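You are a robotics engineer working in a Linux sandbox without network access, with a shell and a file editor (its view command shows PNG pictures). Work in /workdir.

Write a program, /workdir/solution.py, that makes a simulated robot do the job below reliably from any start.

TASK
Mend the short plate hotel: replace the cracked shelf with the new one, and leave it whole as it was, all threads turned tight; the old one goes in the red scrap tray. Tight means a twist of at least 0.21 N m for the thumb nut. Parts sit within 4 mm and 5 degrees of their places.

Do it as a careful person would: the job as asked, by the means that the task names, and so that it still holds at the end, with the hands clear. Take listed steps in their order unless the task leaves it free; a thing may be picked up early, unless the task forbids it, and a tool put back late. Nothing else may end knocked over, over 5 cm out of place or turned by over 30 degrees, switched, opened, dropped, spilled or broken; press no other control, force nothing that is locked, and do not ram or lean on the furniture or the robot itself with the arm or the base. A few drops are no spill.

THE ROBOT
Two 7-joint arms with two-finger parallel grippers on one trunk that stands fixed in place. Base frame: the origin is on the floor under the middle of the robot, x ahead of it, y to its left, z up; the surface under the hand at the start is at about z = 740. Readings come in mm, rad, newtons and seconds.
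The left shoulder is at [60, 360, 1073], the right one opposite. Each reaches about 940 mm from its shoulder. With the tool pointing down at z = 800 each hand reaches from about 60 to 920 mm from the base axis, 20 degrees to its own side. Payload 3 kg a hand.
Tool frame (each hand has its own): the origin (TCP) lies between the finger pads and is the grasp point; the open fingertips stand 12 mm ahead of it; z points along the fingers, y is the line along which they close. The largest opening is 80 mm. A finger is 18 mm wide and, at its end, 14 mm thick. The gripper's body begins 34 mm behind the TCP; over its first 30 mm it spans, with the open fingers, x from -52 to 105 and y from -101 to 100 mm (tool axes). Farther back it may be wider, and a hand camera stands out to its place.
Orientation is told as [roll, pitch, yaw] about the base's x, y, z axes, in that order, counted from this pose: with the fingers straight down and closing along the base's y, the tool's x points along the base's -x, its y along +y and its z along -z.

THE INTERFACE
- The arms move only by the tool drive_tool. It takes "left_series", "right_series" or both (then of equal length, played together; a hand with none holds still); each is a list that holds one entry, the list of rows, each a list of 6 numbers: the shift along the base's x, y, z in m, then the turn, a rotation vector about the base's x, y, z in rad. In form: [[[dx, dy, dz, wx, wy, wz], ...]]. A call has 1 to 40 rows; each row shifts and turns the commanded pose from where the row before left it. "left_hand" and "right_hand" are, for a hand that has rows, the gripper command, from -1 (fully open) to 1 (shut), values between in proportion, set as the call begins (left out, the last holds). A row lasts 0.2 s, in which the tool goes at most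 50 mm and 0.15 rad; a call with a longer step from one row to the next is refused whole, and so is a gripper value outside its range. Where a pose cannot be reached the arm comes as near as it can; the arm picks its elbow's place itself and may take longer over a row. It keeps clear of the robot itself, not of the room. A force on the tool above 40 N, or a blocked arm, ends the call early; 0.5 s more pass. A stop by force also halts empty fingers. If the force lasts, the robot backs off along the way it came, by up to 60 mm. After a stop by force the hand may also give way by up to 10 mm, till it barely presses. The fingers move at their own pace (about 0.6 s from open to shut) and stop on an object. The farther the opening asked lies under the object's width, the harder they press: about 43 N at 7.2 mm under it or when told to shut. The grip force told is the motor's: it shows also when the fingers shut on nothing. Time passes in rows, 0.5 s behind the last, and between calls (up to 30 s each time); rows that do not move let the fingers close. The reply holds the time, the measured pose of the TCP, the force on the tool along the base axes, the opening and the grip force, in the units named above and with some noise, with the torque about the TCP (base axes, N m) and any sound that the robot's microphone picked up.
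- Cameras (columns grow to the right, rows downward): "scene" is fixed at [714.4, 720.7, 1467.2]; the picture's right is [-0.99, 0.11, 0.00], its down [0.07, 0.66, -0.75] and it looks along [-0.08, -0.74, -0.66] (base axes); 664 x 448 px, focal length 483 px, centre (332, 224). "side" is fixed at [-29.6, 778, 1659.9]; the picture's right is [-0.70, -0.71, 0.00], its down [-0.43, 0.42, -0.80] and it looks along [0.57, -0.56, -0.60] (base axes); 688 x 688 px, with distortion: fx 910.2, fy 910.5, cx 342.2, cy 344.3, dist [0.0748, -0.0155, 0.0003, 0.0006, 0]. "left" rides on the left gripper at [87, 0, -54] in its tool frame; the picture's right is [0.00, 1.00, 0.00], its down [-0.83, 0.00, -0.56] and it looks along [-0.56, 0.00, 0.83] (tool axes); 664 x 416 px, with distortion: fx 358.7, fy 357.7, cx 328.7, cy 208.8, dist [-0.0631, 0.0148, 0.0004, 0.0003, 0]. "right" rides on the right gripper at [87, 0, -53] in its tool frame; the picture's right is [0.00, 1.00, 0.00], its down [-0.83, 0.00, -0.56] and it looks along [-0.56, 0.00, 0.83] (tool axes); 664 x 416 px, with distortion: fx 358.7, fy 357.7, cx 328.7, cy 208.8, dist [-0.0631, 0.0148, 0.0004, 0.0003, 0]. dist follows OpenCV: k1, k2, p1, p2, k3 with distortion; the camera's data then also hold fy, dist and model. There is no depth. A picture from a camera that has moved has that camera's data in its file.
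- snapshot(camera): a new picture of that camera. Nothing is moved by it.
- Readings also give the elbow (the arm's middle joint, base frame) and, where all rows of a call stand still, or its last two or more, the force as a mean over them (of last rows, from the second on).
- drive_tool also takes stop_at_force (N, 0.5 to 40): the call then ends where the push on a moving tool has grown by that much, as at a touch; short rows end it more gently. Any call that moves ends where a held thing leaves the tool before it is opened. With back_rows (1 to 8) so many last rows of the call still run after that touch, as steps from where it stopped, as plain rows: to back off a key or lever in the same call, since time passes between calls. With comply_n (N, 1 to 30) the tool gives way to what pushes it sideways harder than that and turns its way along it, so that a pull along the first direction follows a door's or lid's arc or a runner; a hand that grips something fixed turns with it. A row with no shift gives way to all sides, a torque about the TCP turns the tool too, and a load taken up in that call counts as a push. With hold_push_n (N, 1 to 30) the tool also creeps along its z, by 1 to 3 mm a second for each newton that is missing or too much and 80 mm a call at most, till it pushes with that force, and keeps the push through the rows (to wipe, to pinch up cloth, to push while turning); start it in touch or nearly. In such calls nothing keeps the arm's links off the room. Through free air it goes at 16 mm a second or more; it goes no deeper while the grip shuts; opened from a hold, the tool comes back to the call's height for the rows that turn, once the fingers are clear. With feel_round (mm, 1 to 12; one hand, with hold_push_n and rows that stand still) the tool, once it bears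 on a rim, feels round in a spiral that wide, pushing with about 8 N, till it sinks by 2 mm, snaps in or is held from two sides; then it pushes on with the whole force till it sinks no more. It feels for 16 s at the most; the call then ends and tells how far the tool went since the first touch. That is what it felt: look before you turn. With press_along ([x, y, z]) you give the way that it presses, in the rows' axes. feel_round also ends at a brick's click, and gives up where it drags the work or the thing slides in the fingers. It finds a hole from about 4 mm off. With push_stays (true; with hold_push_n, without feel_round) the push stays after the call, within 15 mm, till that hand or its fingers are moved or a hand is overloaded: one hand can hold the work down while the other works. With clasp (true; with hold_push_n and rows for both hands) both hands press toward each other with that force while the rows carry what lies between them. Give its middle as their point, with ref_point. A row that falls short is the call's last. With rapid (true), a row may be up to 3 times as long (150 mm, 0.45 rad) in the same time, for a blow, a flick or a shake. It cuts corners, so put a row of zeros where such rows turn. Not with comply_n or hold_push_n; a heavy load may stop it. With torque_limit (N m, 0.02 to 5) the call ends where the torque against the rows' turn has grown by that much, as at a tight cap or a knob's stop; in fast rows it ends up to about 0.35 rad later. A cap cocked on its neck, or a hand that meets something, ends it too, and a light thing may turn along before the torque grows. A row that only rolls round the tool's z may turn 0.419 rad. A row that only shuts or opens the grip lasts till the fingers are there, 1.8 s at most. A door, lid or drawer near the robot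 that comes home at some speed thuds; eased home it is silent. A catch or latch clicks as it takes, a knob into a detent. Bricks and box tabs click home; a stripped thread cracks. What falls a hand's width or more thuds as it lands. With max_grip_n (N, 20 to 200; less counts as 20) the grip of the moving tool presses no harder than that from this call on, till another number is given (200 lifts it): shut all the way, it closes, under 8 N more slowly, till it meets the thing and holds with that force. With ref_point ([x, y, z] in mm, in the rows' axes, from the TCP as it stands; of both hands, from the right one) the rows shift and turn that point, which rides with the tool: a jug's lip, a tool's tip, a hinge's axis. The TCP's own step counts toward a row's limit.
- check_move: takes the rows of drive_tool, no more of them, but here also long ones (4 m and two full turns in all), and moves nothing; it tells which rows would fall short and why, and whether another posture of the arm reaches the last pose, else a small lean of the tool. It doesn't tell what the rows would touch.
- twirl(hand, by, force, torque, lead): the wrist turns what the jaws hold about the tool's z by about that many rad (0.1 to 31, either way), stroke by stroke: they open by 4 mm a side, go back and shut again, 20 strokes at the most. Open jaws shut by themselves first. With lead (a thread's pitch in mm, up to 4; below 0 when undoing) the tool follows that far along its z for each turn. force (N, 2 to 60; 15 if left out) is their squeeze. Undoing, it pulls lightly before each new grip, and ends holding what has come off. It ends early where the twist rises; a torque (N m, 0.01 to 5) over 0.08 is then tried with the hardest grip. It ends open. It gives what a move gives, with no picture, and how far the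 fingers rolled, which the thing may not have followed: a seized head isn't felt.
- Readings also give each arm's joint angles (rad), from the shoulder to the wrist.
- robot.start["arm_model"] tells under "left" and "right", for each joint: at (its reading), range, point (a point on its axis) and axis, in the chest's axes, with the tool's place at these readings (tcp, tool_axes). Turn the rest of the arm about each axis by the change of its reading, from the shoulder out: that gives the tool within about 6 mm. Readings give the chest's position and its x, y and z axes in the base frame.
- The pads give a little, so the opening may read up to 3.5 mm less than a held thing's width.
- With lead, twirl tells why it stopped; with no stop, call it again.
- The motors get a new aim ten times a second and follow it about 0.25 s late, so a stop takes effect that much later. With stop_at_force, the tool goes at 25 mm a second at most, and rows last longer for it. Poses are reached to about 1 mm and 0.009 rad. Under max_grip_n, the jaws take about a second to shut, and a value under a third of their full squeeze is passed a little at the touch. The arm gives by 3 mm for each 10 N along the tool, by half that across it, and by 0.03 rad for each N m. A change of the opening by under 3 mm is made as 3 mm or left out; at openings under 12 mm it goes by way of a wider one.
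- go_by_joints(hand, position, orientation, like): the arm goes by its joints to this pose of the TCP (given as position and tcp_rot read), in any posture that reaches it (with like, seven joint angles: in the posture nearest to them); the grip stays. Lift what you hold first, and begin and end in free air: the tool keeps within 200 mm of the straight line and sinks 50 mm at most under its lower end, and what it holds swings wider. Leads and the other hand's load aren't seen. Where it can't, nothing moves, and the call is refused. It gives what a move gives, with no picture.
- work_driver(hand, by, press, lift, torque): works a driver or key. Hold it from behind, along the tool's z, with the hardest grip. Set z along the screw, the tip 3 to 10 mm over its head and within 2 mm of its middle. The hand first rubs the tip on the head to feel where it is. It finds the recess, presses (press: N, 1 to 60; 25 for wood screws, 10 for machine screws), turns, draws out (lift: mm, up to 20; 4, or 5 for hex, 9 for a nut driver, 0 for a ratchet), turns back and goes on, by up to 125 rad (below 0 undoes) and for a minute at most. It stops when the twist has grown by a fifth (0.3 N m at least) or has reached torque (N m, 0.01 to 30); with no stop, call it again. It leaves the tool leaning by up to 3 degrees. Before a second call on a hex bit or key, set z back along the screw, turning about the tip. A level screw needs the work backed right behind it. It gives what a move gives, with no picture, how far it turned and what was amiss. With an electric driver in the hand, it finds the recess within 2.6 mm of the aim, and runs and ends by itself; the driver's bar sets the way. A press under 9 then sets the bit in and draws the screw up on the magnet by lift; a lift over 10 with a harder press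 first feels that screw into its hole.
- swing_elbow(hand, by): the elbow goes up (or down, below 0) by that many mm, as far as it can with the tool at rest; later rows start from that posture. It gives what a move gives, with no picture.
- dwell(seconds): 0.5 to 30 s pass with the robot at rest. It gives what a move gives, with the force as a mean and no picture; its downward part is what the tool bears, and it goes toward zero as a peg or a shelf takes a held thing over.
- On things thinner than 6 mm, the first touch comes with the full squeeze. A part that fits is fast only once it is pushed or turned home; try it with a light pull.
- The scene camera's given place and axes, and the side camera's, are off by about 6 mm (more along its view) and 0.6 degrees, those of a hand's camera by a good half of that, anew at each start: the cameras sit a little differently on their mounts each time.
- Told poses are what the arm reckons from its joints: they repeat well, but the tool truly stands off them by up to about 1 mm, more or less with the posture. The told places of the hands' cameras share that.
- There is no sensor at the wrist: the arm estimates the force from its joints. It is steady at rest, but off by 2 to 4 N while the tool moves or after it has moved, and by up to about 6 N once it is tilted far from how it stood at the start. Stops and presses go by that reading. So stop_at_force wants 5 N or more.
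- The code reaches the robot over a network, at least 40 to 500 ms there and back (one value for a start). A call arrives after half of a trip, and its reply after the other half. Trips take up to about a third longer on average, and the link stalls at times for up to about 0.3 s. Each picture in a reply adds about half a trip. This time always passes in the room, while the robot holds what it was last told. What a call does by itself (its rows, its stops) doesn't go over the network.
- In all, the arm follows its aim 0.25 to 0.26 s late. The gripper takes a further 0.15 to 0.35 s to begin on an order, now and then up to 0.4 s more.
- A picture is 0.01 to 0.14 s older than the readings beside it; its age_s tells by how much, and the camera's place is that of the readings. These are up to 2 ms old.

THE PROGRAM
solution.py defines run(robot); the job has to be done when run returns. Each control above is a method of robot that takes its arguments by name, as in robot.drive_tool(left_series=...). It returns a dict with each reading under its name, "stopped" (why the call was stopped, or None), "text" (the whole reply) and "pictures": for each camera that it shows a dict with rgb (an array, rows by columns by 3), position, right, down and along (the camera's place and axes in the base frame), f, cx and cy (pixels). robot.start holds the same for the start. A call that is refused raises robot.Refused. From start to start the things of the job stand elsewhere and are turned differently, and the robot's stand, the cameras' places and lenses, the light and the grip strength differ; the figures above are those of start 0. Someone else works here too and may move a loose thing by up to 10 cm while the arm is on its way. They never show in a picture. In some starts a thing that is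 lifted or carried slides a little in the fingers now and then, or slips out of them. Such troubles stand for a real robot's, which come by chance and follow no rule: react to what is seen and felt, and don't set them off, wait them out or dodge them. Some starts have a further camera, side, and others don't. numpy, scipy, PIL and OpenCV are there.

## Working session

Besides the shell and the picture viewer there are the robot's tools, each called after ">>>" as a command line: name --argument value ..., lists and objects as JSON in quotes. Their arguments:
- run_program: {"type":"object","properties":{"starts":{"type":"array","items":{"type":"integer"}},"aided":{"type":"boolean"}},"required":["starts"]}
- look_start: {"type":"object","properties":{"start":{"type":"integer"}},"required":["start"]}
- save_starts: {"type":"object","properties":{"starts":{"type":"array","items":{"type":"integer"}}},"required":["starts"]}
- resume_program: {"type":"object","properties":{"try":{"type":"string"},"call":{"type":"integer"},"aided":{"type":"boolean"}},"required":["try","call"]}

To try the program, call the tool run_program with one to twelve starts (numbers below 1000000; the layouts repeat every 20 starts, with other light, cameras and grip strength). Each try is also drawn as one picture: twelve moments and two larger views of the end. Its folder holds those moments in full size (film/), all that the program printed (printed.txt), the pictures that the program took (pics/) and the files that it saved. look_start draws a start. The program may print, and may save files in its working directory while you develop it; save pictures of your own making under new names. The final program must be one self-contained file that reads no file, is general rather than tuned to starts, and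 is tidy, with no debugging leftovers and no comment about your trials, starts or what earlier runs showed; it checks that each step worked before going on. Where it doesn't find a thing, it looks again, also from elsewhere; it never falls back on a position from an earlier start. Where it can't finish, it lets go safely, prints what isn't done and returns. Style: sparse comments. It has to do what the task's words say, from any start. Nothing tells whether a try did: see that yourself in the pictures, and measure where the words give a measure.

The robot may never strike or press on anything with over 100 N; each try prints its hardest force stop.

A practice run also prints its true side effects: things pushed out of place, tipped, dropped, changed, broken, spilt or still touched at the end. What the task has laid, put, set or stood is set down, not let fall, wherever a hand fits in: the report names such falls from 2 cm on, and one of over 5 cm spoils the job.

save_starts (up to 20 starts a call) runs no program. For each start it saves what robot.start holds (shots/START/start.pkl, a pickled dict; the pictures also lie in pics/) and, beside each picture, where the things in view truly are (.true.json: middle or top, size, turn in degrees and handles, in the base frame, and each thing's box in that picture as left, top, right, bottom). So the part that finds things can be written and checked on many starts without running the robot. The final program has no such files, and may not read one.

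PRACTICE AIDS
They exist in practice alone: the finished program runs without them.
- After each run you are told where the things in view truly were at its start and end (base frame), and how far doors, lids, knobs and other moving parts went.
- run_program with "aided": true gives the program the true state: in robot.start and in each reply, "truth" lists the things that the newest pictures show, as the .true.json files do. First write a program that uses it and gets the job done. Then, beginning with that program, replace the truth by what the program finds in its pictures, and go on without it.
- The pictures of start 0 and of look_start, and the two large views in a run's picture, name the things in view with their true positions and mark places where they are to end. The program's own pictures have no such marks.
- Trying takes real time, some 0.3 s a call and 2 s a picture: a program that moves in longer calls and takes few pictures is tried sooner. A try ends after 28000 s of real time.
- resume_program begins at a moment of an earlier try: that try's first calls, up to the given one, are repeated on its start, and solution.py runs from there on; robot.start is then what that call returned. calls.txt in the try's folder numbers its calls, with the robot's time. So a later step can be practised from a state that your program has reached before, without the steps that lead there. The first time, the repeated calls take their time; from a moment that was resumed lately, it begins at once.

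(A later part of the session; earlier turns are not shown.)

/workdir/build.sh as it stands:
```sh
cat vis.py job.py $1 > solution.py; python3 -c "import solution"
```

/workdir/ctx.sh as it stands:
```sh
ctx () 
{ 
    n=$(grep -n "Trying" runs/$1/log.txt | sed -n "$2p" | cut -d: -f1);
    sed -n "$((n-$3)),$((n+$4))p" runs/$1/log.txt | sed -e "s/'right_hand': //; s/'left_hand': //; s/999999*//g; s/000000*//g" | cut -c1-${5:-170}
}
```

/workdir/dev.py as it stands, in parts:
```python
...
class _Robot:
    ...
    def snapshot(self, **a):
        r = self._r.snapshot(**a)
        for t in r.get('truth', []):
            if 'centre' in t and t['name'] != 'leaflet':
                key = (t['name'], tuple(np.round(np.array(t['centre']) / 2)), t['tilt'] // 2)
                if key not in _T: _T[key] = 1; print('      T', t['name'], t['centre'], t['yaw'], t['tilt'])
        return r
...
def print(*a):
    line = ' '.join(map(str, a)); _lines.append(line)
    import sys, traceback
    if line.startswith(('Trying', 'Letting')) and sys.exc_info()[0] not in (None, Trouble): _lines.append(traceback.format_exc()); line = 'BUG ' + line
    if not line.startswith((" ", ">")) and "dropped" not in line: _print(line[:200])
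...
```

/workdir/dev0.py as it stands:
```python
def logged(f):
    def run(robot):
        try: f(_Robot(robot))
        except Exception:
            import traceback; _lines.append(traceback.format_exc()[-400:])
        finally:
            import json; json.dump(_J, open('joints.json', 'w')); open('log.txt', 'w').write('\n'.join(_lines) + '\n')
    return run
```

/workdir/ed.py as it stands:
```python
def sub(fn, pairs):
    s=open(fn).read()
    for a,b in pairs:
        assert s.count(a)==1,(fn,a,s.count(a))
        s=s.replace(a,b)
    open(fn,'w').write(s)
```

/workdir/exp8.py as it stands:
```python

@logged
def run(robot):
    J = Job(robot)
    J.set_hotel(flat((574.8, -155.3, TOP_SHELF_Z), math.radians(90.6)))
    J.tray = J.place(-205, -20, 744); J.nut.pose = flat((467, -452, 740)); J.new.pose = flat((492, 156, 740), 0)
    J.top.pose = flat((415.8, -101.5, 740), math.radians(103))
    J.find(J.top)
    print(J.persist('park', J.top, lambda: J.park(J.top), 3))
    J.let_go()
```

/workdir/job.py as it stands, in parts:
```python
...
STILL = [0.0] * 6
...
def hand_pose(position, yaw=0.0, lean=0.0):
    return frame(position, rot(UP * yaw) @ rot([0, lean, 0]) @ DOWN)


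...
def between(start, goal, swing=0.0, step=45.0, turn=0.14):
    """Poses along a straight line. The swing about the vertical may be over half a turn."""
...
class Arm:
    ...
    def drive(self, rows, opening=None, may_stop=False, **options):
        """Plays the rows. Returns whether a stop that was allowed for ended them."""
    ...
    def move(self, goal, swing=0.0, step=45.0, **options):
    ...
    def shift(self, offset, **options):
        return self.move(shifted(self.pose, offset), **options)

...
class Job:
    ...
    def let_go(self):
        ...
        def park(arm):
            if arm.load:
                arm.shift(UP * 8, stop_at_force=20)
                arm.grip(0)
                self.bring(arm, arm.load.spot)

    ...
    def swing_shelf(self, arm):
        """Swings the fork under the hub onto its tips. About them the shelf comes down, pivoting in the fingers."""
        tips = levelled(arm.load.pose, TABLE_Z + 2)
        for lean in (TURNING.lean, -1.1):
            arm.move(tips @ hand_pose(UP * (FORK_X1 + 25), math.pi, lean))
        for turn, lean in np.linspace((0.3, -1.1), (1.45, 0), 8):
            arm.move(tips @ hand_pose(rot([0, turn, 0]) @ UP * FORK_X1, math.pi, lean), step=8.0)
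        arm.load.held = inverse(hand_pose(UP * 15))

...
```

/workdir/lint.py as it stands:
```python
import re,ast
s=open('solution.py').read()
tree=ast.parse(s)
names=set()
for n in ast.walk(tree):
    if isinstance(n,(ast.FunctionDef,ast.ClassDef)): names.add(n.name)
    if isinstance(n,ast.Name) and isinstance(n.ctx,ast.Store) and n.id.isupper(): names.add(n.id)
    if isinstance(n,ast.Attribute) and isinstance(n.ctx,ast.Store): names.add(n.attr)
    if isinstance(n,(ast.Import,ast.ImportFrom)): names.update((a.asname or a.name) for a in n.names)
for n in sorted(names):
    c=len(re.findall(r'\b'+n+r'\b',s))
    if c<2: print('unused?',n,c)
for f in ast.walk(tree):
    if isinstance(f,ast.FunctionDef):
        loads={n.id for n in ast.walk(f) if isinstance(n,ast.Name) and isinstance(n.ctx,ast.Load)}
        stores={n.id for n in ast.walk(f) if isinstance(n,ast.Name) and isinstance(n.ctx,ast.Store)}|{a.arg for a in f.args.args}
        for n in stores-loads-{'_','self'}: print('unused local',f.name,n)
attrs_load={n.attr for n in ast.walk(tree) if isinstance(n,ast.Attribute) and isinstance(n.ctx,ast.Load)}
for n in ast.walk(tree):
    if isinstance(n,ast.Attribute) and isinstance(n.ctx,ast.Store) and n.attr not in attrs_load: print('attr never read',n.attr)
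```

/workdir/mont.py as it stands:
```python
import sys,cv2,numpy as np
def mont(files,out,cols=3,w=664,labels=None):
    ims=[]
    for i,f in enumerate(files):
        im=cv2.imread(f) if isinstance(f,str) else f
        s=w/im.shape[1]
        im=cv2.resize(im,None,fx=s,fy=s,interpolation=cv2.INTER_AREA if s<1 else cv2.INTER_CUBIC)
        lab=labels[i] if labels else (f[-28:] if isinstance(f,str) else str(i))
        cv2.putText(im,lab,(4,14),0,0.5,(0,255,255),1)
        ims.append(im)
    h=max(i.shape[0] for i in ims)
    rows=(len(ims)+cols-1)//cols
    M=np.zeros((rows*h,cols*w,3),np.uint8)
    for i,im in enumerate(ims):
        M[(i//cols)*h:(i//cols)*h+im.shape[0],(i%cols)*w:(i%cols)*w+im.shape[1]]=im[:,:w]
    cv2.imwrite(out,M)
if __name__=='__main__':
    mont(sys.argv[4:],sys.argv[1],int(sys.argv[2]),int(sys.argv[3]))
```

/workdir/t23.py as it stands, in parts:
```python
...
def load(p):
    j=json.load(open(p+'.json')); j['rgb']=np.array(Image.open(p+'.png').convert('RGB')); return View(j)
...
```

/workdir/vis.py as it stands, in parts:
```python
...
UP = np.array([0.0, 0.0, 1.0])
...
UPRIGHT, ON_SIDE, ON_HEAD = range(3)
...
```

```bash
cd /workdir && n=$(grep -n "swing_shelf" runs/044_start7/log.txt | head -1 | cut -d: -f1); grep -n "best_grip" runs/044_start7/log.txt; sed -n "$((n-10)),$((n+28))p" runs/044_start7/log.txt | cut -c1-220
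```

```text
21:  = best_grip right [95.  37.5 33. ] yaw 0.00 lean 0.35 open 49
22:  = best_grip right [95.  37.5 33. ] yaw 0.00 lean 0.35 open 49
52:  = best_grip right [ 0.  0. 20.] yaw 3.14 lean 0.85 open 58.0
53:  = best_grip right [ 0.  0. 20.] yaw 3.14 lean 0.85 open 58.0
    r 480 drive [317.8 -39.7 758.4] y2.13 F[-1.9, 0.0, 3.0] M0.29 w36.0 q0.8,0.3,-0.26 e-182 _hand=1.0 
    r 482 drive [317.8 -39.7 758.4] y2.13 F[-1.6, -0.3, 3.0] M0.29 w36.0 q0.8,0.3,-0.26 e-182 _hand=1.0 
      T shelf [361.0, -107.0, 749.0] 123.0 173
  = match top shelf [318.1 -37.  739.1] h-58.1 t4.2 share 0.27 moved [0.5 1.3 1.2]
> carry right 
  = route 121,257,55,-58 125,257,55,-58 125,257,55,-58
    r 484 drive [317.6 -39.2 778.1] y2.13 F[-2.1, 0.7, 0.6] M0.04 w36.0 q0.8,0.3,-0.28 e-191 force=20 
    r 485 drive [316.4 -38.  815.3] y2.13 F[-2.8, 0.6, 0.1] M0.12 w36.0 q0.8,0.3,-0.32 e-195  
    r 486 drive [316.7 -32.4 815.3] y2.13 F[-2.3, 0.2, 0.2] M0.16 w36.0 q0.8,0.3,-0.31 e-191  
> turn_over right
> swing_shelf right
    r 488 drive [316.7 -32.9 952.9] y2.13 F[-2.7, -0.3, 1.1] M0.17 w36.0 q0.8,0.4,-0.55 e-262  
    r 492 drive [316.5 -31.1 953.1] y2.13 F[2.6, 1.9, -5.6] M0.51 w36.0 q0.9,-0.3,-2.54 e-330  
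    r 495 drive [346.5 -78.9 920. ] y2.14 F[2.6, 1.1, -5.4] M0.51 w36.0 q0.8,-0.4,-2.64 e-314  
    r 496 drive [ 362.5 -102.6  911.5] y2.13 F[3.8, 1.3, 5.1] M0.58 w36.0 q0.8,-0.4,-2.60 e-322  
    r 498 drive [ 374.9 -124.   891.4] y2.12 F[2.5, 1.4, 1.3] M0.36 w36.0 q0.8,-0.4,-2.54 e-323  
    r 500 drive [ 386.9 -145.1  871.8] y2.13 F[2.4, 0.9, 0.5] M0.34 w36.0 q0.8,-0.4,-2.50 e-318  
    r 502 drive [ 397.7 -161.2  849. ] y2.13 F[1.2, 1.5, 2.4] M0.30 w36.0 q0.8,-0.4,-2.45 e-307  
    r 503 drive [ 404.5 -171.3  825.4] y2.13 F[1.3, 0.9, -1.7] M0.11 w36.0 q0.8,-0.3,-2.41 e-289  ['stopped in row 5 : F passed its limit at 40 N (the readings are from a']
Trying to park: the right arm was stopped.
> let_go
    r 505 drive [ 404.3 -171.1  833.1] y2.13 F[1.8, 1.5, -3.5] M0.10 w36.0 q0.8,-0.4,-2.38 e-296 force=20 
    r 506 drive [ 404.4 -171.1  833.1] y2.13 F[1.7, 1.6, -3.5] M0.11 w36.0 q0.8,-0.4,-2.38 e-295 _hand=1.0 
    r 507 drive [ 404.3 -171.1  833.1] y2.13 F[2.0, 1.6, -3.3] M0.11 w36.0 q0.8,-0.4,-2.38 e-296 _hand=1.0 
> carry right 
  = route 2,180,194,-57 -34,160,194,91 -34,160,55,91
    r 512 drive [ 404.4 -171.8  942.1] y2.13 F[0.5, 1.7, -3.9] M0.05 w36.0 q0.8,-0.4,-2.00 e-379 force=20 
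    r 515 drive [ 394.5 -155.3  954.8] y2.14 F[-2.1, 0.6, 2.1] M-0.01 w36.0 q0.6,0.3,-0.70 e-316  
    r 522 drive [ 416.1 -190.5  955.1] y-1.56 F[1.1, 0.1, -4.8] M0.13 w36.0 q0.2,-0.0,0.82 e-361  
    r 523 drive [ 419.2 -190.8  922.8] y-1.55 F[2.8, -0.1, -0.3] M0.25 w36.0 q0.2,-0.0,0.69 e-354  ['stopped in row 3 : F passed its limit at 51 N (the readings are from a']
Letting go: the right arm was stopped.
    r 524 drive [ 419.7 -190.8  922.7] y-1.55 F[1.7, -0.1, -2.7] M0.13 w36.0 q0.2,-0.0,0.70 e-354 force=6 ['stopped in row 1 : F changed by as much as was asked; the commanded po']
    r 525 drive [ 418.8 -191.1  922.8] y-1.55 F[1.4, 0.7, -4.1] M0.11 w57.8 q0.2,-0.0,0.70 e-354 _hand=-0.45 
    r 526 drive [ 418.8 -191.   922.8] y-1.55 F[1.5, 0.6, -4.1] M0.11 w57.8 q0.2,-0.0,0.70 e-354 _hand=-0.45 
    r 528 drive [ 418.7 -191.   974.6] y-1.56 F[1.5, 0.7, -5.0] M0.20 w57.8 q0.2,-0.0,0.86 e-365  
> find top shelf
    r 532 drive [ 369.9 -107.2 1069.8] y-0.00 F[1.1, 0.6, -0.7] M-0.10 w79.9 q0.3,0.3,0.51 e-354 _hand=-1.0 
      T shelf [420.0, -187.0, 842.0] -90.0 90
  = candidates []
```

View /workdir/runs/044_start7/film.png

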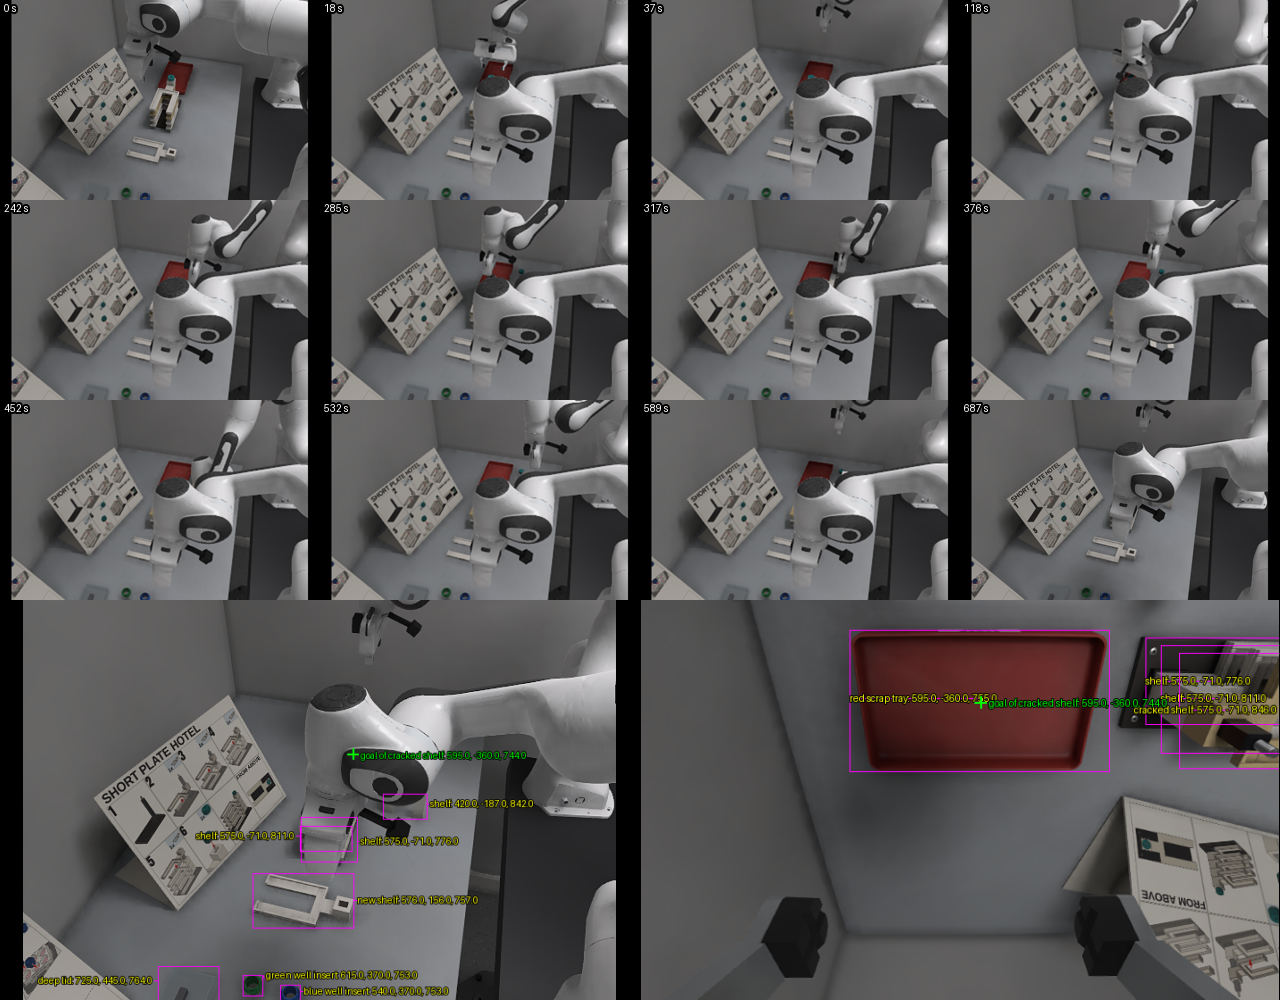

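```bash
cd /workdir && python3 - <<'E'
import json,numpy as np,pickle
J=json.load(open('runs/044_start7/joints.json'))
for j in J:
    if 484<j['t']<506: print(round(j['t']),j['q'],np.round(j['pose'],2)[:3,3],j['elbow'],len(j['a'].get('right_series',[[]])[0]))
print(pickle.load(open('shots/7/start.pkl','rb'))['arm_model']['right']['range'])
E
awk '$2>480 && $2<505' runs/044_start7/calls.txt; grep -n "hand camera\|camera" start0/pics/000_right.json | head -3
```

```text
485 [0.831, 0.421, 0.316, 2.318, -0.867, 1.199, -0.316] [316.4 -38.  815.3] [176.1, -195.0, 1330.2] 3
486 [0.84, 0.433, 0.316, 2.299, -0.869, 1.213, -0.309] [316.7 -32.4 815.3] [177.1, -191.1, 1327.0] 2
488 [0.81, 0.094, 0.38, 2.337, -0.7, 1.382, -0.553] [316.7 -32.9 952.9] [110.8, -262.1, 1379.9] 5
492 [0.86, -0.051, -0.328, 2.63, 1.285, 1.176, -2.539] [316.5 -31.1 953.1] [120.9, -330.1, 1393.0] 15
495 [0.775, 0.07, -0.394, 2.587, 1.196, 1.264, -2.639] [346.5 -78.9 920. ] [152.0, -313.8, 1383.2] 10
496 [0.766, 0.04, -0.405, 2.595, 1.105, 1.15, -2.595] [ 362.5 -102.6  911.5] [146.1, -322.0, 1386.0] 5
498 [0.775, 0.028, -0.394, 2.616, 1.011, 0.977, -2.543] [ 374.9 -124.   891.4] [142.9, -323.0, 1386.9] 5
500 [0.782, 0.044, -0.386, 2.628, 0.918, 0.84, -2.499] [ 386.9 -145.1  871.8] [146.0, -317.9, 1385.3] 5
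502 [0.799, 0.086, -0.37, 2.642, 0.86, 0.681, -2.454] [ 397.7 -161.2  849. ] [154.0, -307.1, 1380.8] 5
503 [0.824, 0.147, -0.349, 2.653, 0.826, 0.532, -2.414] [ 404.5 -171.3  825.4] [164.0, -289.0, 1374.1] 5
505 [0.827, 0.119, -0.358, 2.662, 0.784, 0.539, -2.379] [ 404.3 -171.1  833.1] [159.2, -296.1, 1378.0] 2
506 [0.827, 0.119, -0.358, 2.662, 0.785, 0.539, -2.379] [ 404.4 -171.1  833.1] [159.1, -295.0, 1377.9] 1
[[-2.86234, 2.86234], [-1.72788, 1.72788], [-2.86234, 2.86234], [0.10472, 3.03687], [-2.86234, 2.86234], [-0.57596, 3.12414], [-3.64774, 2.07694]]
140 480.4 s drive_tool
141 481.5 s drive_tool
142 481.8 s snapshot
143 483.9 s drive_tool
144 485.2 s drive_tool
145 486.4 s drive_tool
146 488.1 s drive_tool
147 492.0 s drive_tool
148 494.7 s drive_tool
149 496.4 s drive_tool
150 498.2 s drive_tool
151 500.0 s drive_tool
152 501.7 s drive_tool
153 503.4 s drive_tool
154 504.6 s drive_tool
```

```bash
cd /workdir && cat > exp9.py <<'E'

@logged
def run(robot):
    arm = Arm(robot, 'right')
    def look():
        robot.snapshot(camera='right'); robot.snapshot(camera='scene')
    look()
    a = arm.pose; b = hand_pose((404.5 + 2, -171.3 - 3, 818), 2.13, -0.25)
    for p in between(a, b, step=8)[1:]:
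        if arm.move(p, stop_at_force=20): look(); break
        arm.drive([STILL] * 3); robot.snapshot(camera='right')
    look()
E
cat vis.py job.py dev.py dev0.py exp9.py > solution.py; python3 -c "import solution"
```

```text
(no output)
```

>>> resume_program --try "044_start7" --call 152 --aided true

```text
start 7: the program ran to its end; ended at 518 s after 19 calls; force stops 0; side effects: ht shelf3 is still touched; picture: runs/045_start7/film.png
truly, at the start (base frame, mm): shelf middle [575.0, -71.0, 777.0], turned -90.0 degrees; shelf middle [575.0, -71.0, 812.0], turned -90.0 degrees; new shelf middle [576.0, 156.0, 757.0], turned 180.0 degrees; shelf middle [575.0, -71.0, 882.0], turned -90.0 degrees; thumb nut middle [575.0, -155.0, 910.0], turned -90.0 degrees; cracked shelf middle [575.0, -71.0, 847.0], turned -90.0 degrees; scrap top [595.0, -360.0, 744.0], turned -90.0 degrees; red scrap tray middle [595.0, -360.0, 755.0], turned -90.0 degrees
truly, at the end (base frame, mm): shelf middle [575.0, -71.0, 776.0], turned -90.0 degrees; shelf middle [575.0, -71.0, 811.0], turned -90.0 degrees; new shelf middle [576.0, 156.0, 757.0], turned 180.0 degrees; shelf middle [366.0, -107.0, 788.0], turned -58.0 degrees; thumb nut middle [467.0, -452.0, 749.0], turned 89.0 degrees; cracked shelf middle [575.0, -71.0, 846.0], turned -90.0 degrees; scrap top [595.0, -360.0, 744.0], turned -90.0 degrees; red scrap tray middle [595.0, -360.0, 755.0], turned -90.0 degrees; blue well insert middle [540.0, 370.0, 753.0], turned -90.0 degrees; green well insert middle [540.0, 442.0, 753.0], turned -90.0 degrees; yellow well insert middle [540.0, 515.0, 753.0], turned -90.0 degrees; green well insert middle [615.0, 370.0, 753.0], turned -90.0 degrees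; blue well insert middle [615.0, 442.0, 753.0], turned -90.0 degrees; yellow well insert middle [615.0, 515.0, 753.0], turned -90.0 degrees; deep lid middle [725.0, 445.0, 764.0], turned -88.0 degrees
```

```bash
cd /workdir && cut -c1-200 runs/045_start7/log.txt; ls runs/045_start7/pics/*.png; python3 mont.py v/m.png 2 640 $(ls runs/045_start7/pics/*right.png | sed -n '1p;$p') $(ls runs/045_start7/pics/*scene.png | sed -n '1p;$p')
```

```text
      T shelf [575.0, -71.0, 776.0] -90.0 1
      T shelf [575.0, -71.0, 811.0] -90.0 1
      T new shelf [576.0, 156.0, 757.0] 180.0 0
      T shelf [360.0, -100.0, 805.0] -58.0 29
      T thumb nut [467.0, -452.0, 749.0] 89.0 0
      T cracked shelf [575.0, -71.0, 846.0] -90.0 1
      T red scrap tray [595.0, -360.0, 755.0] -90.0 0
      T blue well insert [540.0, 370.0, 753.0] -90.0 0
      T green well insert [540.0, 442.0, 753.0] -90.0 0
      T yellow well insert [540.0, 515.0, 753.0] -90.0 0
      T green well insert [615.0, 370.0, 753.0] -90.0 0
      T blue well insert [615.0, 442.0, 753.0] -90.0 0
      T yellow well insert [615.0, 515.0, 753.0] -90.0 0
      T deep lid [725.0, 445.0, 764.0] -88.0 0
    r 504 drive [ 398.9 -163.5  843.4] y2.13 F[1.2, 0.3, 0.8] M0.17 w36.0 q0.8,-0.4,-2.43 e-303 force=20 
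    r 505 drive [ 398.9 -163.6  843.2] y2.13 F[1.2, 0.2, 0.5] M0.18 w36.0 q0.8,-0.4,-2.44 e-303  
      T shelf [360.0, -101.0, 802.0] -58.0 27
    r 507 drive [ 401.4 -166.   836. ] y2.13 F[1.3, 1.5, 1.1] M0.15 w36.0 q0.8,-0.4,-2.42 e-297 force=20 
    r 508 drive [ 401.6 -166.1  836. ] y2.13 F[0.9, 2.1, 0.6] M0.16 w36.0 q0.8,-0.4,-2.42 e-297  
      T shelf [362.0, -102.0, 798.0] -58.0 24
    r 509 drive [ 403.1 -168.8  830.7] y2.13 F[0.8, 2.5, 0.7] M0.11 w36.0 q0.8,-0.4,-2.39 e-293 force=20 
    r 511 drive [ 403.2 -168.8  830.7] y2.13 F[0.8, 2.3, 0.8] M0.12 w36.0 q0.8,-0.4,-2.39 e-293  
      T shelf [363.0, -104.0, 795.0] -58.0 22
    r 512 drive [ 404.8 -171.5  824.8] y2.13 F[1.3, 1.4, 0.4] M0.12 w36.0 q0.8,-0.3,-2.37 e-288 force=20 
    r 514 drive [ 404.8 -171.5  824.8] y2.13 F[1.3, 1.0, 0.2] M0.15 w36.0 q0.8,-0.3,-2.37 e-288  
      T shelf [364.0, -106.0, 792.0] -58.0 20
    r 515 drive [ 406.7 -173.8  817.8] y2.13 F[1.3, 2.2, 2.1] M0.05 w36.0 q0.9,-0.4,-2.35 e-277 force=20 
    r 516 drive [ 406.8 -173.9  817.7] y2.13 F[1.2, 2.2, 2.2] M0.06 w36.0 q0.9,-0.4,-2.35 e-277  
      T shelf [366.0, -107.0, 788.0] -58.0 18
runs/045_start7/pics/179_right.png
runs/045_start7/pics/180_scene.png
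runs/045_start7/pics/183_right.png
runs/045_start7/pics/186_right.png
runs/045_start7/pics/189_right.png
runs/045_start7/pics/192_right.png
runs/045_start7/pics/195_right.png
runs/045_start7/pics/196_right.png
runs/045_start7/pics/197_scene.png
```

View /workdir/v/m.png

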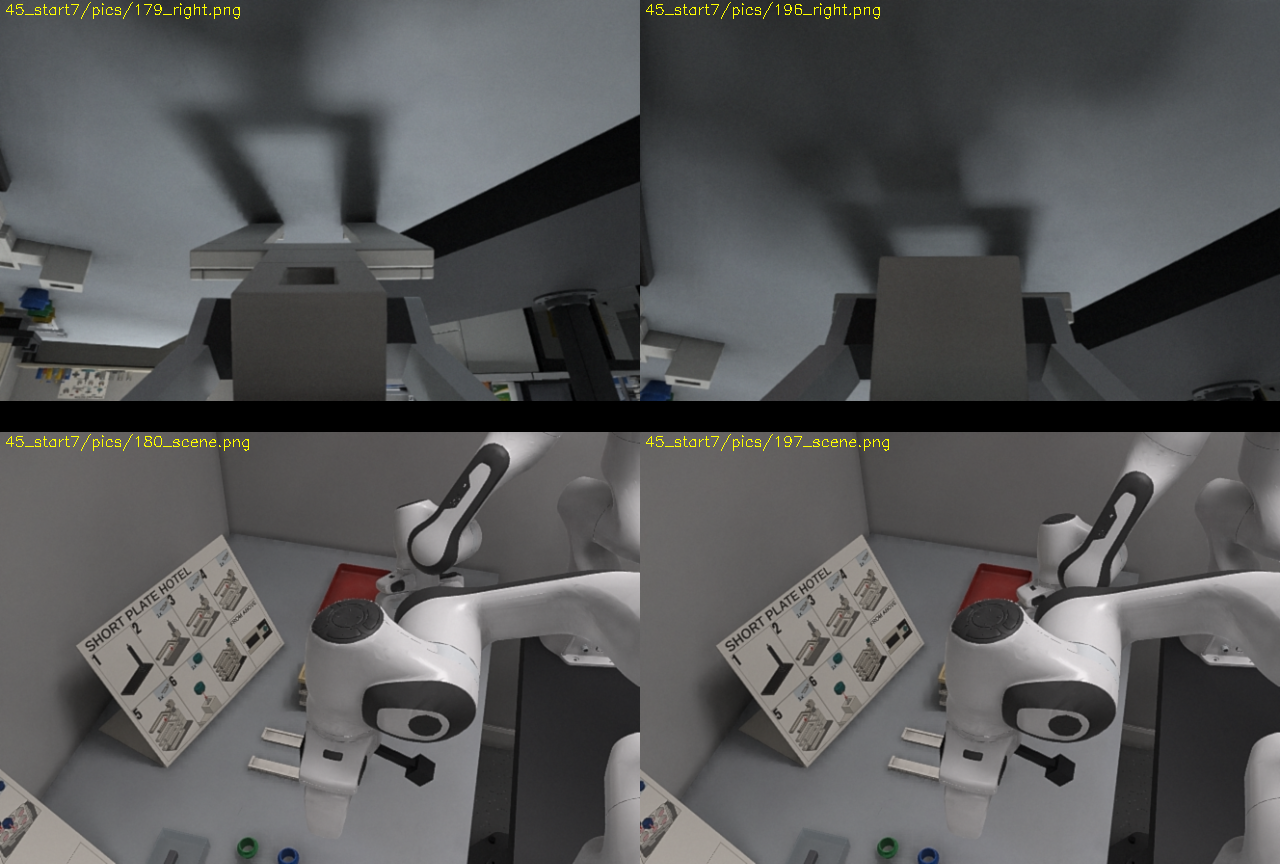

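```bash
cd /workdir && python3 - <<'E'
from ed import sub
sub('job.py',[("math.pi, lean), step=8.0)\n        arm.load.held","math.pi, lean), step=5.0, stop_at_force=15)\n        arm.load.held"),
("""            if arm.load:
                arm.shift(UP * 8""","""            if arm.load and arm.load.lie == UPRIGHT:
                arm.shift(UP * 8""")])
E
cat vis.py job.py dev.py dev0.py exp8.py > solution.py; python3 -c "import solution"
```

```text
(no output)
```

>>> resume_program --try "043_start7" --call 110 --aided true

```text
start 7: the program ran to its end; ended at 588 s after 88 calls; force stops 0; side effects: none; picture: runs/046_start7/film.png
truly, at the start (base frame, mm): shelf middle [575.0, -71.0, 777.0], turned -90.0 degrees; shelf middle [575.0, -71.0, 812.0], turned -90.0 degrees; new shelf middle [576.0, 156.0, 757.0], turned 180.0 degrees; shelf middle [575.0, -71.0, 882.0], turned -90.0 degrees; thumb nut middle [575.0, -155.0, 910.0], turned -90.0 degrees; cracked shelf middle [575.0, -71.0, 847.0], turned -90.0 degrees; scrap top [595.0, -360.0, 744.0], turned -90.0 degrees; red scrap tray middle [595.0, -360.0, 755.0], turned -90.0 degrees
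truly, at the end (base frame, mm): shelf middle [575.0, -71.0, 776.0], turned -90.0 degrees; shelf middle [575.0, -71.0, 811.0], turned -90.0 degrees; new shelf middle [576.0, 156.0, 757.0], turned 180.0 degrees; shelf middle [368.0, -356.0, 757.0], turned -90.0 degrees; thumb nut middle [467.0, -452.0, 749.0], turned 89.0 degrees; cracked shelf middle [575.0, -71.0, 846.0], turned -90.0 degrees; scrap top [595.0, -360.0, 744.0], turned -90.0 degrees; red scrap tray middle [595.0, -360.0, 755.0], turned -90.0 degrees; blue well insert middle [540.0, 370.0, 753.0], turned -90.0 degrees; green well insert middle [540.0, 442.0, 753.0], turned -90.0 degrees; yellow well insert middle [540.0, 515.0, 753.0], turned -90.0 degrees; green well insert middle [615.0, 370.0, 753.0], turned -90.0 degrees; blue well insert middle [615.0, 442.0, 753.0], turned -90.0 degrees; yellow well insert middle [615.0, 515.0, 753.0], turned -90.0 degrees; deep lid middle [725.0, 445.0, 764.0], turned -88.0 degrees
Trying to park: the top shelf is not where it was.
True
```

```bash
cd /workdir && n=$(grep -n "swing_shelf" runs/046_start7/log.txt | head -1 | cut -d: -f1); sed -n "$((n+1)),$((n+48))p" runs/046_start7/log.txt | cut -c1-190
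```

```text
    r 487 drive [315.7 -32.7 953.1] y2.13 F[-2.0, 1.0, 1.4] M0.07 w36.0 q0.8,0.4,-0.55 e-263  
    r 491 drive [317.4 -32.8 953.5] y2.13 F[2.8, 1.6, -4.9] M0.49 w36.0 q0.9,-0.3,-2.52 e-331  
    r 494 drive [346.3 -79.8 920. ] y2.13 F[2.3, 1.6, -4.1] M0.44 w36.0 q0.8,-0.4,-2.65 e-315 force=15 
    r 496 drive [ 361.3 -103.1  910.9] y2.13 F[1.5, 0.7, 1.3] M0.53 w36.0 q0.8,-0.4,-2.60 e-323 force=15 
    r 499 drive [ 374.4 -125.2  892.6] y2.12 F[3.8, 1.4, 3.4] M0.40 w36.0 q0.8,-0.4,-2.54 e-325 force=15 
    r 501 drive [ 386.9 -144.5  871.6] y2.13 F[0.6, 1.6, 0.9] M0.27 w36.0 q0.8,-0.4,-2.50 e-318 force=15 
    r 503 drive [ 396.6 -161.6  848.6] y2.14 F[1.0, 0.9, 0.9] M0.22 w36.0 q0.8,-0.4,-2.45 e-307 force=15 
    r 506 drive [ 406.3 -173.9  822.9] y2.13 F[1.7, 1.3, 2.0] M0.11 w36.0 q0.8,-0.3,-2.40 e-287 force=15 
    r 508 drive [ 410.4 -183.7  794.1] y2.12 F[-0.1, 1.6, 1.2] M0.15 w36.0 q0.9,-0.4,-2.35 e-255 force=15 
    r 510 drive [ 415.2 -188.7  765.4] y2.14 F[0.3, 0.5, 2.2] M0.21 w35.8 q1.0,-0.4,-2.26 e-218 force=15 
    r 512 drive [ 415.3 -188.   764.5] y2.13 F[-0.7, 1.7, 0.4] M0.10 w35.8 q1.0,-0.4,-2.25 e-217 force=5 ['stopped in row 3 : F changed by as much as was asked; the commanded po']
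    r 513 drive [ 414.6 -188.5  765.6] y2.14 F[-0.9, 0.9, -0.8] M0.15 w35.8 q1.0,-0.4,-2.24 e-217  
    r 514 drive [ 414.7 -188.6  765.6] y2.13 F[0.0, 0.9, -0.4] M0.12 w43.7 q1.0,-0.4,-2.24 e-217 _hand=-0.1 
    r 516 drive [ 414.7 -188.6  765.6] y2.13 F[0.0, 1.1, -0.5] M0.12 w43.7 q1.0,-0.4,-2.24 e-217 _hand=-0.1 
    r 517 drive [ 414.7 -188.6  765.6] y2.13 F[0.2, 1.2, -0.5] M0.14 w60.7 q1.0,-0.4,-2.24 e-217 _hand=-0.52 
    r 518 drive [ 414.7 -188.6  765.6] y2.13 F[0.2, 1.2, -0.5] M0.13 w60.7 q1.0,-0.4,-2.24 e-217 _hand=-0.52 
    r 520 drive [ 414.6 -188.4  805.1] y2.13 F[0.5, 1.6, 0.1] M-0.05 w60.7 q1.2,-0.6,-2.05 e-246  
> find top shelf
    r 521 go_by [ 414.5 -188.6  805.2] y2.13 F[-0.6, -0.2, 0.0] M-0.01 w60.7 q0.9,-0.4,-1.89 e-266 ition=[414.6, -188.4, 805.1] ation=[0.002, 0.01, 2.135] like=[0.9447186962322749, 0.2090122
    r 523 drive [ 414.2 -188.7  974.9] y2.13 F[0.9, 1.1, -0.7] M-0.16 w60.7 q1.0,-0.5,-1.48 e-422  
    r 527 drive [ 560.2 -260.4 1069.3] y-0.00 F[0.1, 1.0, 0.0] M-0.02 w60.7 q0.6,-0.4,0.23 e-364  
    r 528 go_by [ 559.5 -259.8 1070.3] y-0.00 F[0.9, 0.9, -0.5] M0.03 w60.7 q0.2,-0.0,0.20 e-352 ition=[560.0, -260.0, 1070.0] ation=[0.0, 0.0, 0.0] like=[0.2, -0.1, 0.0, 2.2, 0.0, 1.1, 0.2]
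    r 531 drive [ 378.8 -117.7 1069.7] y0.00 F[1.7, 2.5, 0.9] M0.17 w79.7 q0.4,0.1,0.46 e-347 _hand=-1.0 
      T shelf [371.0, -118.0, 757.0] -58.0 0
  = candidates ['lie0 [ 415.2 -193.5  736.7] h122.4 t0.3']
  = find_near True lie 0 [ 415.2 -193.5  740. ] h122.4 t0.0
    r 539 drive [ 437.  -227.7 1069.9] y-0.00 F[0.7, 3.1, -0.8] M0.39 w79.7 q0.3,-0.0,0.23 e-346 _hand=-1.0 
  = choose_spot top shelf [-284.5  208.2] hotel [ 574.8 -155.3  865. ] h90.6 t0.0 mount [0. 0. 0.]
> relocate top shelf 
  = best_grip right [ 0.  0. 30.] yaw -1.57 lean 0 open 58
  = best_grip right [ 0.  0. 30.] yaw -1.57 lean 0 open 58
> take right top shelf 
    r 542 drive [ 415.6 -193.   974.6] y0.56 F[-0.4, 0.3, 0.1] M0.11 w57.8 q0.4,0.1,-0.15 e-362 _hand=-0.45 
    r 544 drive [ 414.9 -193.6  815.5] y0.56 F[0.3, 1.8, 1.4] M0.04 w57.8 q0.3,0.1,-0.09 e-310 _hand=-0.45 
      T shelf [343.0, -180.0, 757.0] -54.0 0
  = match top shelf [ 412.7 -197.7  737.3] h126.7 t0.7 share 0.09 moved [-2.2  4.4 -2.7]
  = match top shelf [ 404.4 -213.4  733.3] h127.0 t1.2 share 0.18 moved [-11.   19.8  -6.7]
Trying to park: the top shelf is not where it was.
> let_go
    r 546 drive [ 415.4 -193.9  974.4] y0.57 F[-0.1, 1.4, -0.8] M-0.02 w57.8 q0.3,0.1,-0.17 e-360  
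> find top shelf
    r 549 drive [ 381.6 -122.4 1070.9] y-0.00 F[1.8, 2.7, -1.2] M0.14 w79.7 q0.3,0.2,0.44 e-345 _hand=-1.0 
  = candidates ['lie0 [ 392.8 -252.   737. ] h126.3 t0.3']
  = find_near True lie 0 [ 392.8 -252.   740. ] h126.3 t0.0
> park top shelf
    r 557 drive [ 437.1 -227.3 1069.6] y-0.00 F[2.2, 3.1, -0.2] M0.17 w79.7 q0.2,0.0,0.23 e-345 _hand=-1.0 
  = choose_spot top shelf [-284.5  208.2] hotel [ 574.8 -155.3  865. ] h90.6 t0.0 mount [0. 0. 0.]
> relocate top shelf 
```

```bash
cd /workdir && . ./ctx.sh; ctx 043_start1 5 5 12 190; echo ----; ctx 043_start1 6 6 10 190; echo ----; ctx 043_start1 9 22 6 190
```

```text
  = route -280,244,55,90 -210,120,55,90 -210,120,55,90 -210,120,55,90 -71,120,55,90 -71,120,194,90 -1,1,194,90
    r 709 drive [ 531.4 -384.9  789.5] y0.01 F[-0.2, -0.1, -1.2] M-0.01 w35.6 q0.1,-0.2,-0.18 e-348 force=20 
    r 710 drive [ 532.6 -384.   825.5] y0.01 F[0.8, 0.5, -1.0] M0.10 w35.6 q0.1,-0.2,-0.16 e-351  
    r 712 drive [ 655.6 -314.1  825.5] y0.01 F[0.1, 0.6, 0.1] M0.14 w35.6 q0.2,-0.1,-0.02 e-323  
    r 713 drive [ 656.9 -173.8  825.9] y-0.00 F[0.3, 1.1, 0.6] M0.05 w25.5 q0.4,-0.1,0.24 e-273  ['stopped in row 6 : the held thing left the tool; the commanded pose is']
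Trying to on: the top shelf slipped out of the fingers.
> let_go
    r 715 drive [ 656.9 -174.2  825.9] y-0.00 F[0.2, 0.9, 1.1] M0.04 w45.9 q0.4,-0.1,0.24 e-273 _hand=-0.15 
    r 716 drive [ 656.9 -174.2  825.9] y-0.00 F[0.2, 0.8, 1.0] M0.05 w45.9 q0.4,-0.1,0.24 e-273 _hand=-0.15 
    r 717 drive [ 656.5 -174.1  974.7] y-0.00 F[0.1, -0.1, -0.2] M0.23 w45.9 q0.4,-0.1,0.27 e-297  
> find top shelf
    r 719 drive [ 567.1  -89.6 1069.5] y0.00 F[0.5, 0.2, 1.6] M-0.01 w79.8 q0.5,-0.0,0.49 e-308 _hand=-1.0 
      T shelf [660.0, -99.0, 757.0] -89.0 0
  = candidates ['lie0 [ 662.6 -183.6  740.8] h90.9 t0.3']
  = find_near True lie 0 [ 662.6 -183.6  740. ] h90.9 t0.0
> fit_shelf top shelf  
> park top shelf
    r 726 drive [ 495.2 -174.8 1070.1] y-0.00 F[0.0, 0.6, 1.5] M0.09 w79.8 q0.5,-0.1,0.42 e-360 _hand=-1.0 
----
    r 743 drive [ 530.8 -384.   824.7] y0.00 F[-0.1, -0.1, -0.8] M0.06 w35.8 q0.1,-0.2,-0.17 e-352  
      T shelf [530.0, -300.0, 813.0] -90.0 1
  = match top shelf [ 530.3 -383.7  795.3] h90.1 t0.4 share 0.68 moved [-0.1  0.  -0.1]
  = measure_load slid [-0.2  0.1  0.  -0.5  0.6 -0. ]
    r 744 drive [ 531.2 -384.6  805.4] y-0.00 F[0.4, 1.1, -0.4] M0.11 w35.8 q0.1,-0.1,-0.18 e-351  
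    r 746 drive [ 531.2 -384.6  789.6] y0.00 F[0.7, 0.8, 1.1] M0.07 w0.0 q0.1,-0.1,-0.20 e-351 force=6 ['stopped in row 6 : the held thing left the tool; the commanded pose is']
Trying to on: the top shelf slipped out of the fingers.
> let_go
    r 747 drive [ 531.1 -384.6  789.9] y0.00 F[0.3, 1.4, 0.6] M0.05 w46.5 q0.1,-0.1,-0.20 e-351 _hand=-0.15 
    r 748 drive [ 531.1 -384.6  789.9] y0.00 F[0.4, 1.4, 0.5] M0.04 w46.5 q0.1,-0.1,-0.20 e-351 _hand=-0.15 
    r 750 drive [ 531.  -384.8  974.8] y0.00 F[0.0, 1.1, 0.3] M-0.06 w46.5 q0.1,-0.2,-0.05 e-369  
> find top shelf
    r 751 drive [ 455.4 -300.  1069.8] y-0.00 F[-0.5, 0.2, 0.2] M0.03 w80.1 q0.2,-0.1,0.17 e-376 _hand=-1.0 
      T shelf [528.0, -302.0, 757.0] -91.0 0
  = candidates ['lie0 [ 527.2 -386.6  741. ] h88.8 t0.2']
  = find_near True lie 0 [ 527.2 -386.6  740. ] h88.8 t0.0
> fit_shelf top shelf  
----
> find cracked shelf
    r 1114 drive [ 774.9 -104.9  995.4] y-0.00 F[0.2, 0.7, 0.7] M0.04 w79.8 q0.3,0.1,0.36 e-271 _hand=-1.0 
      T cracked shelf [761.0, -4.0, 871.0] -90.0 31
  = match cracked shelf [ 769.3 -109.1  822.9] h92.5 t0.7 share 0.19 moved [-4.8  6.  -7.1]
  = match cracked shelf [ 767.4 -101.5  834.3] h92.8 t0.3 share 0.16 moved [ 2.8  7.9 -4.7]
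  = match cracked shelf [ 772.7 -109.3  850.1] h95.5 t1.1 share 0.16 moved [-5.1  2.6  2.1]
  = match cracked shelf [ 771.7 -104.5  851. ] h95.3 t0.5 share 0.17 moved [-0.2  3.6 -6. ]
  = match cracked shelf [ 771.1 -110.3  856.7] h95.1 t0.5 share 0.16 moved [-6.1  4.2 -9.3]
  = match cracked shelf [ 779.6 -101.   883.7] h86.4 t0.4 share 0.07 moved [ 3.2 -4.3  8.7]
  = match cracked shelf [ 778.3 -101.7  885.7] h86.4 t0.5 share 0.07 moved [ 2.6 -3.   1.7]
  = match cracked shelf [769.8 -95.4 901.4] h89.9 t1.4 share 0.12 moved [8.9 5.5 8.4]
  = match cracked shelf [781.9 -98.4 905.2] h87.7 t0.5 share 0.10 moved [ 5.8 -6.6  3.2]
  = match cracked shelf [781.9 -98.6 912.4] h91.8 t1.3 share 0.12 moved [ 5.7 -6.6  1.4]
  = find_on_post True [761.  -85.1 897.9] h89.8 t30.7
> park cracked shelf
    r 1124 drive [ 495.1 -175.  1069.6] y0.01 F[1.5, 0.1, 0.3] M0.10 w79.8 q0.3,0.1,0.38 e-349 _hand=-1.0 
  = choose_spot cracked shelf [  8.6 175. ] hotel [ 775.3 -104.3  865. ] h90.0 t0.0 mount [-0.9 -0.  -1.4]
> relocate cracked shelf 
  = best_grip right [ 0.  0. 30.] yaw -1.57 lean 0 open 58
  = best_grip right [ 0.  0. 30.] yaw -1.57 lean 0 open 58
> take right cracked shelf 
    r 1127 drive [739.3 -57.9 983.4] y-0.01 F[0.3, -0.3, 0.3] M0.06 w57.7 q0.5,0.0,0.54 e-198 _hand=-0.45 
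Trying to off: the right arm fell short.
> let_go
> find cracked shelf
    r 1129 drive [ 775.  -104.5  994.7] y0.00 F[-0.4, 1.4, 0.6] M-0.06 w79.8 q0.2,0.2,0.41 e-286 _hand=-1.0 
  = match cracked shelf [ 770.3 -109.5  821.3] h92.7 t2.4 share 0.24 moved [-5.2  5.  -8.7]
  = match cracked shelf [ 768.3 -112.   840.1] h93.4 t1.8 share 0.09 moved [-7.8  7.   1.1]
  = match cracked shelf [ 774.6 -110.   838.4] h95.2 t1.4 share 0.16 moved [-5.7  0.7 -9.6]
```

```bash
cd /workdir && python3 lint.py; awk 'length>120' vis.py job.py; sh build.sh; wc -l solution.py; cp solution.py old/solution_047.py; cp job.py old/job_v6.py; cp vis.py old/vis_v6.py; grep -n "print(\|open(\|truth" solution.py
```

```text
unused? __getattr__ 1
unused local shelf_shape eye
unused local hub_shape eye
unused local underside_shape eye
1568 solution.py
944:                print("Not done:", "; ".join(name for name, _, _ in steps[index:]))
947:            print("The hotel is mended and the cracked shelf is in the scrap tray.")
961:                print(f"Trying to {name}: {trouble}.")
983:                print(f"Letting go: {trouble}.")
1564:        print(f"The thumb nut withstands {twist:.2f} N m.")
```

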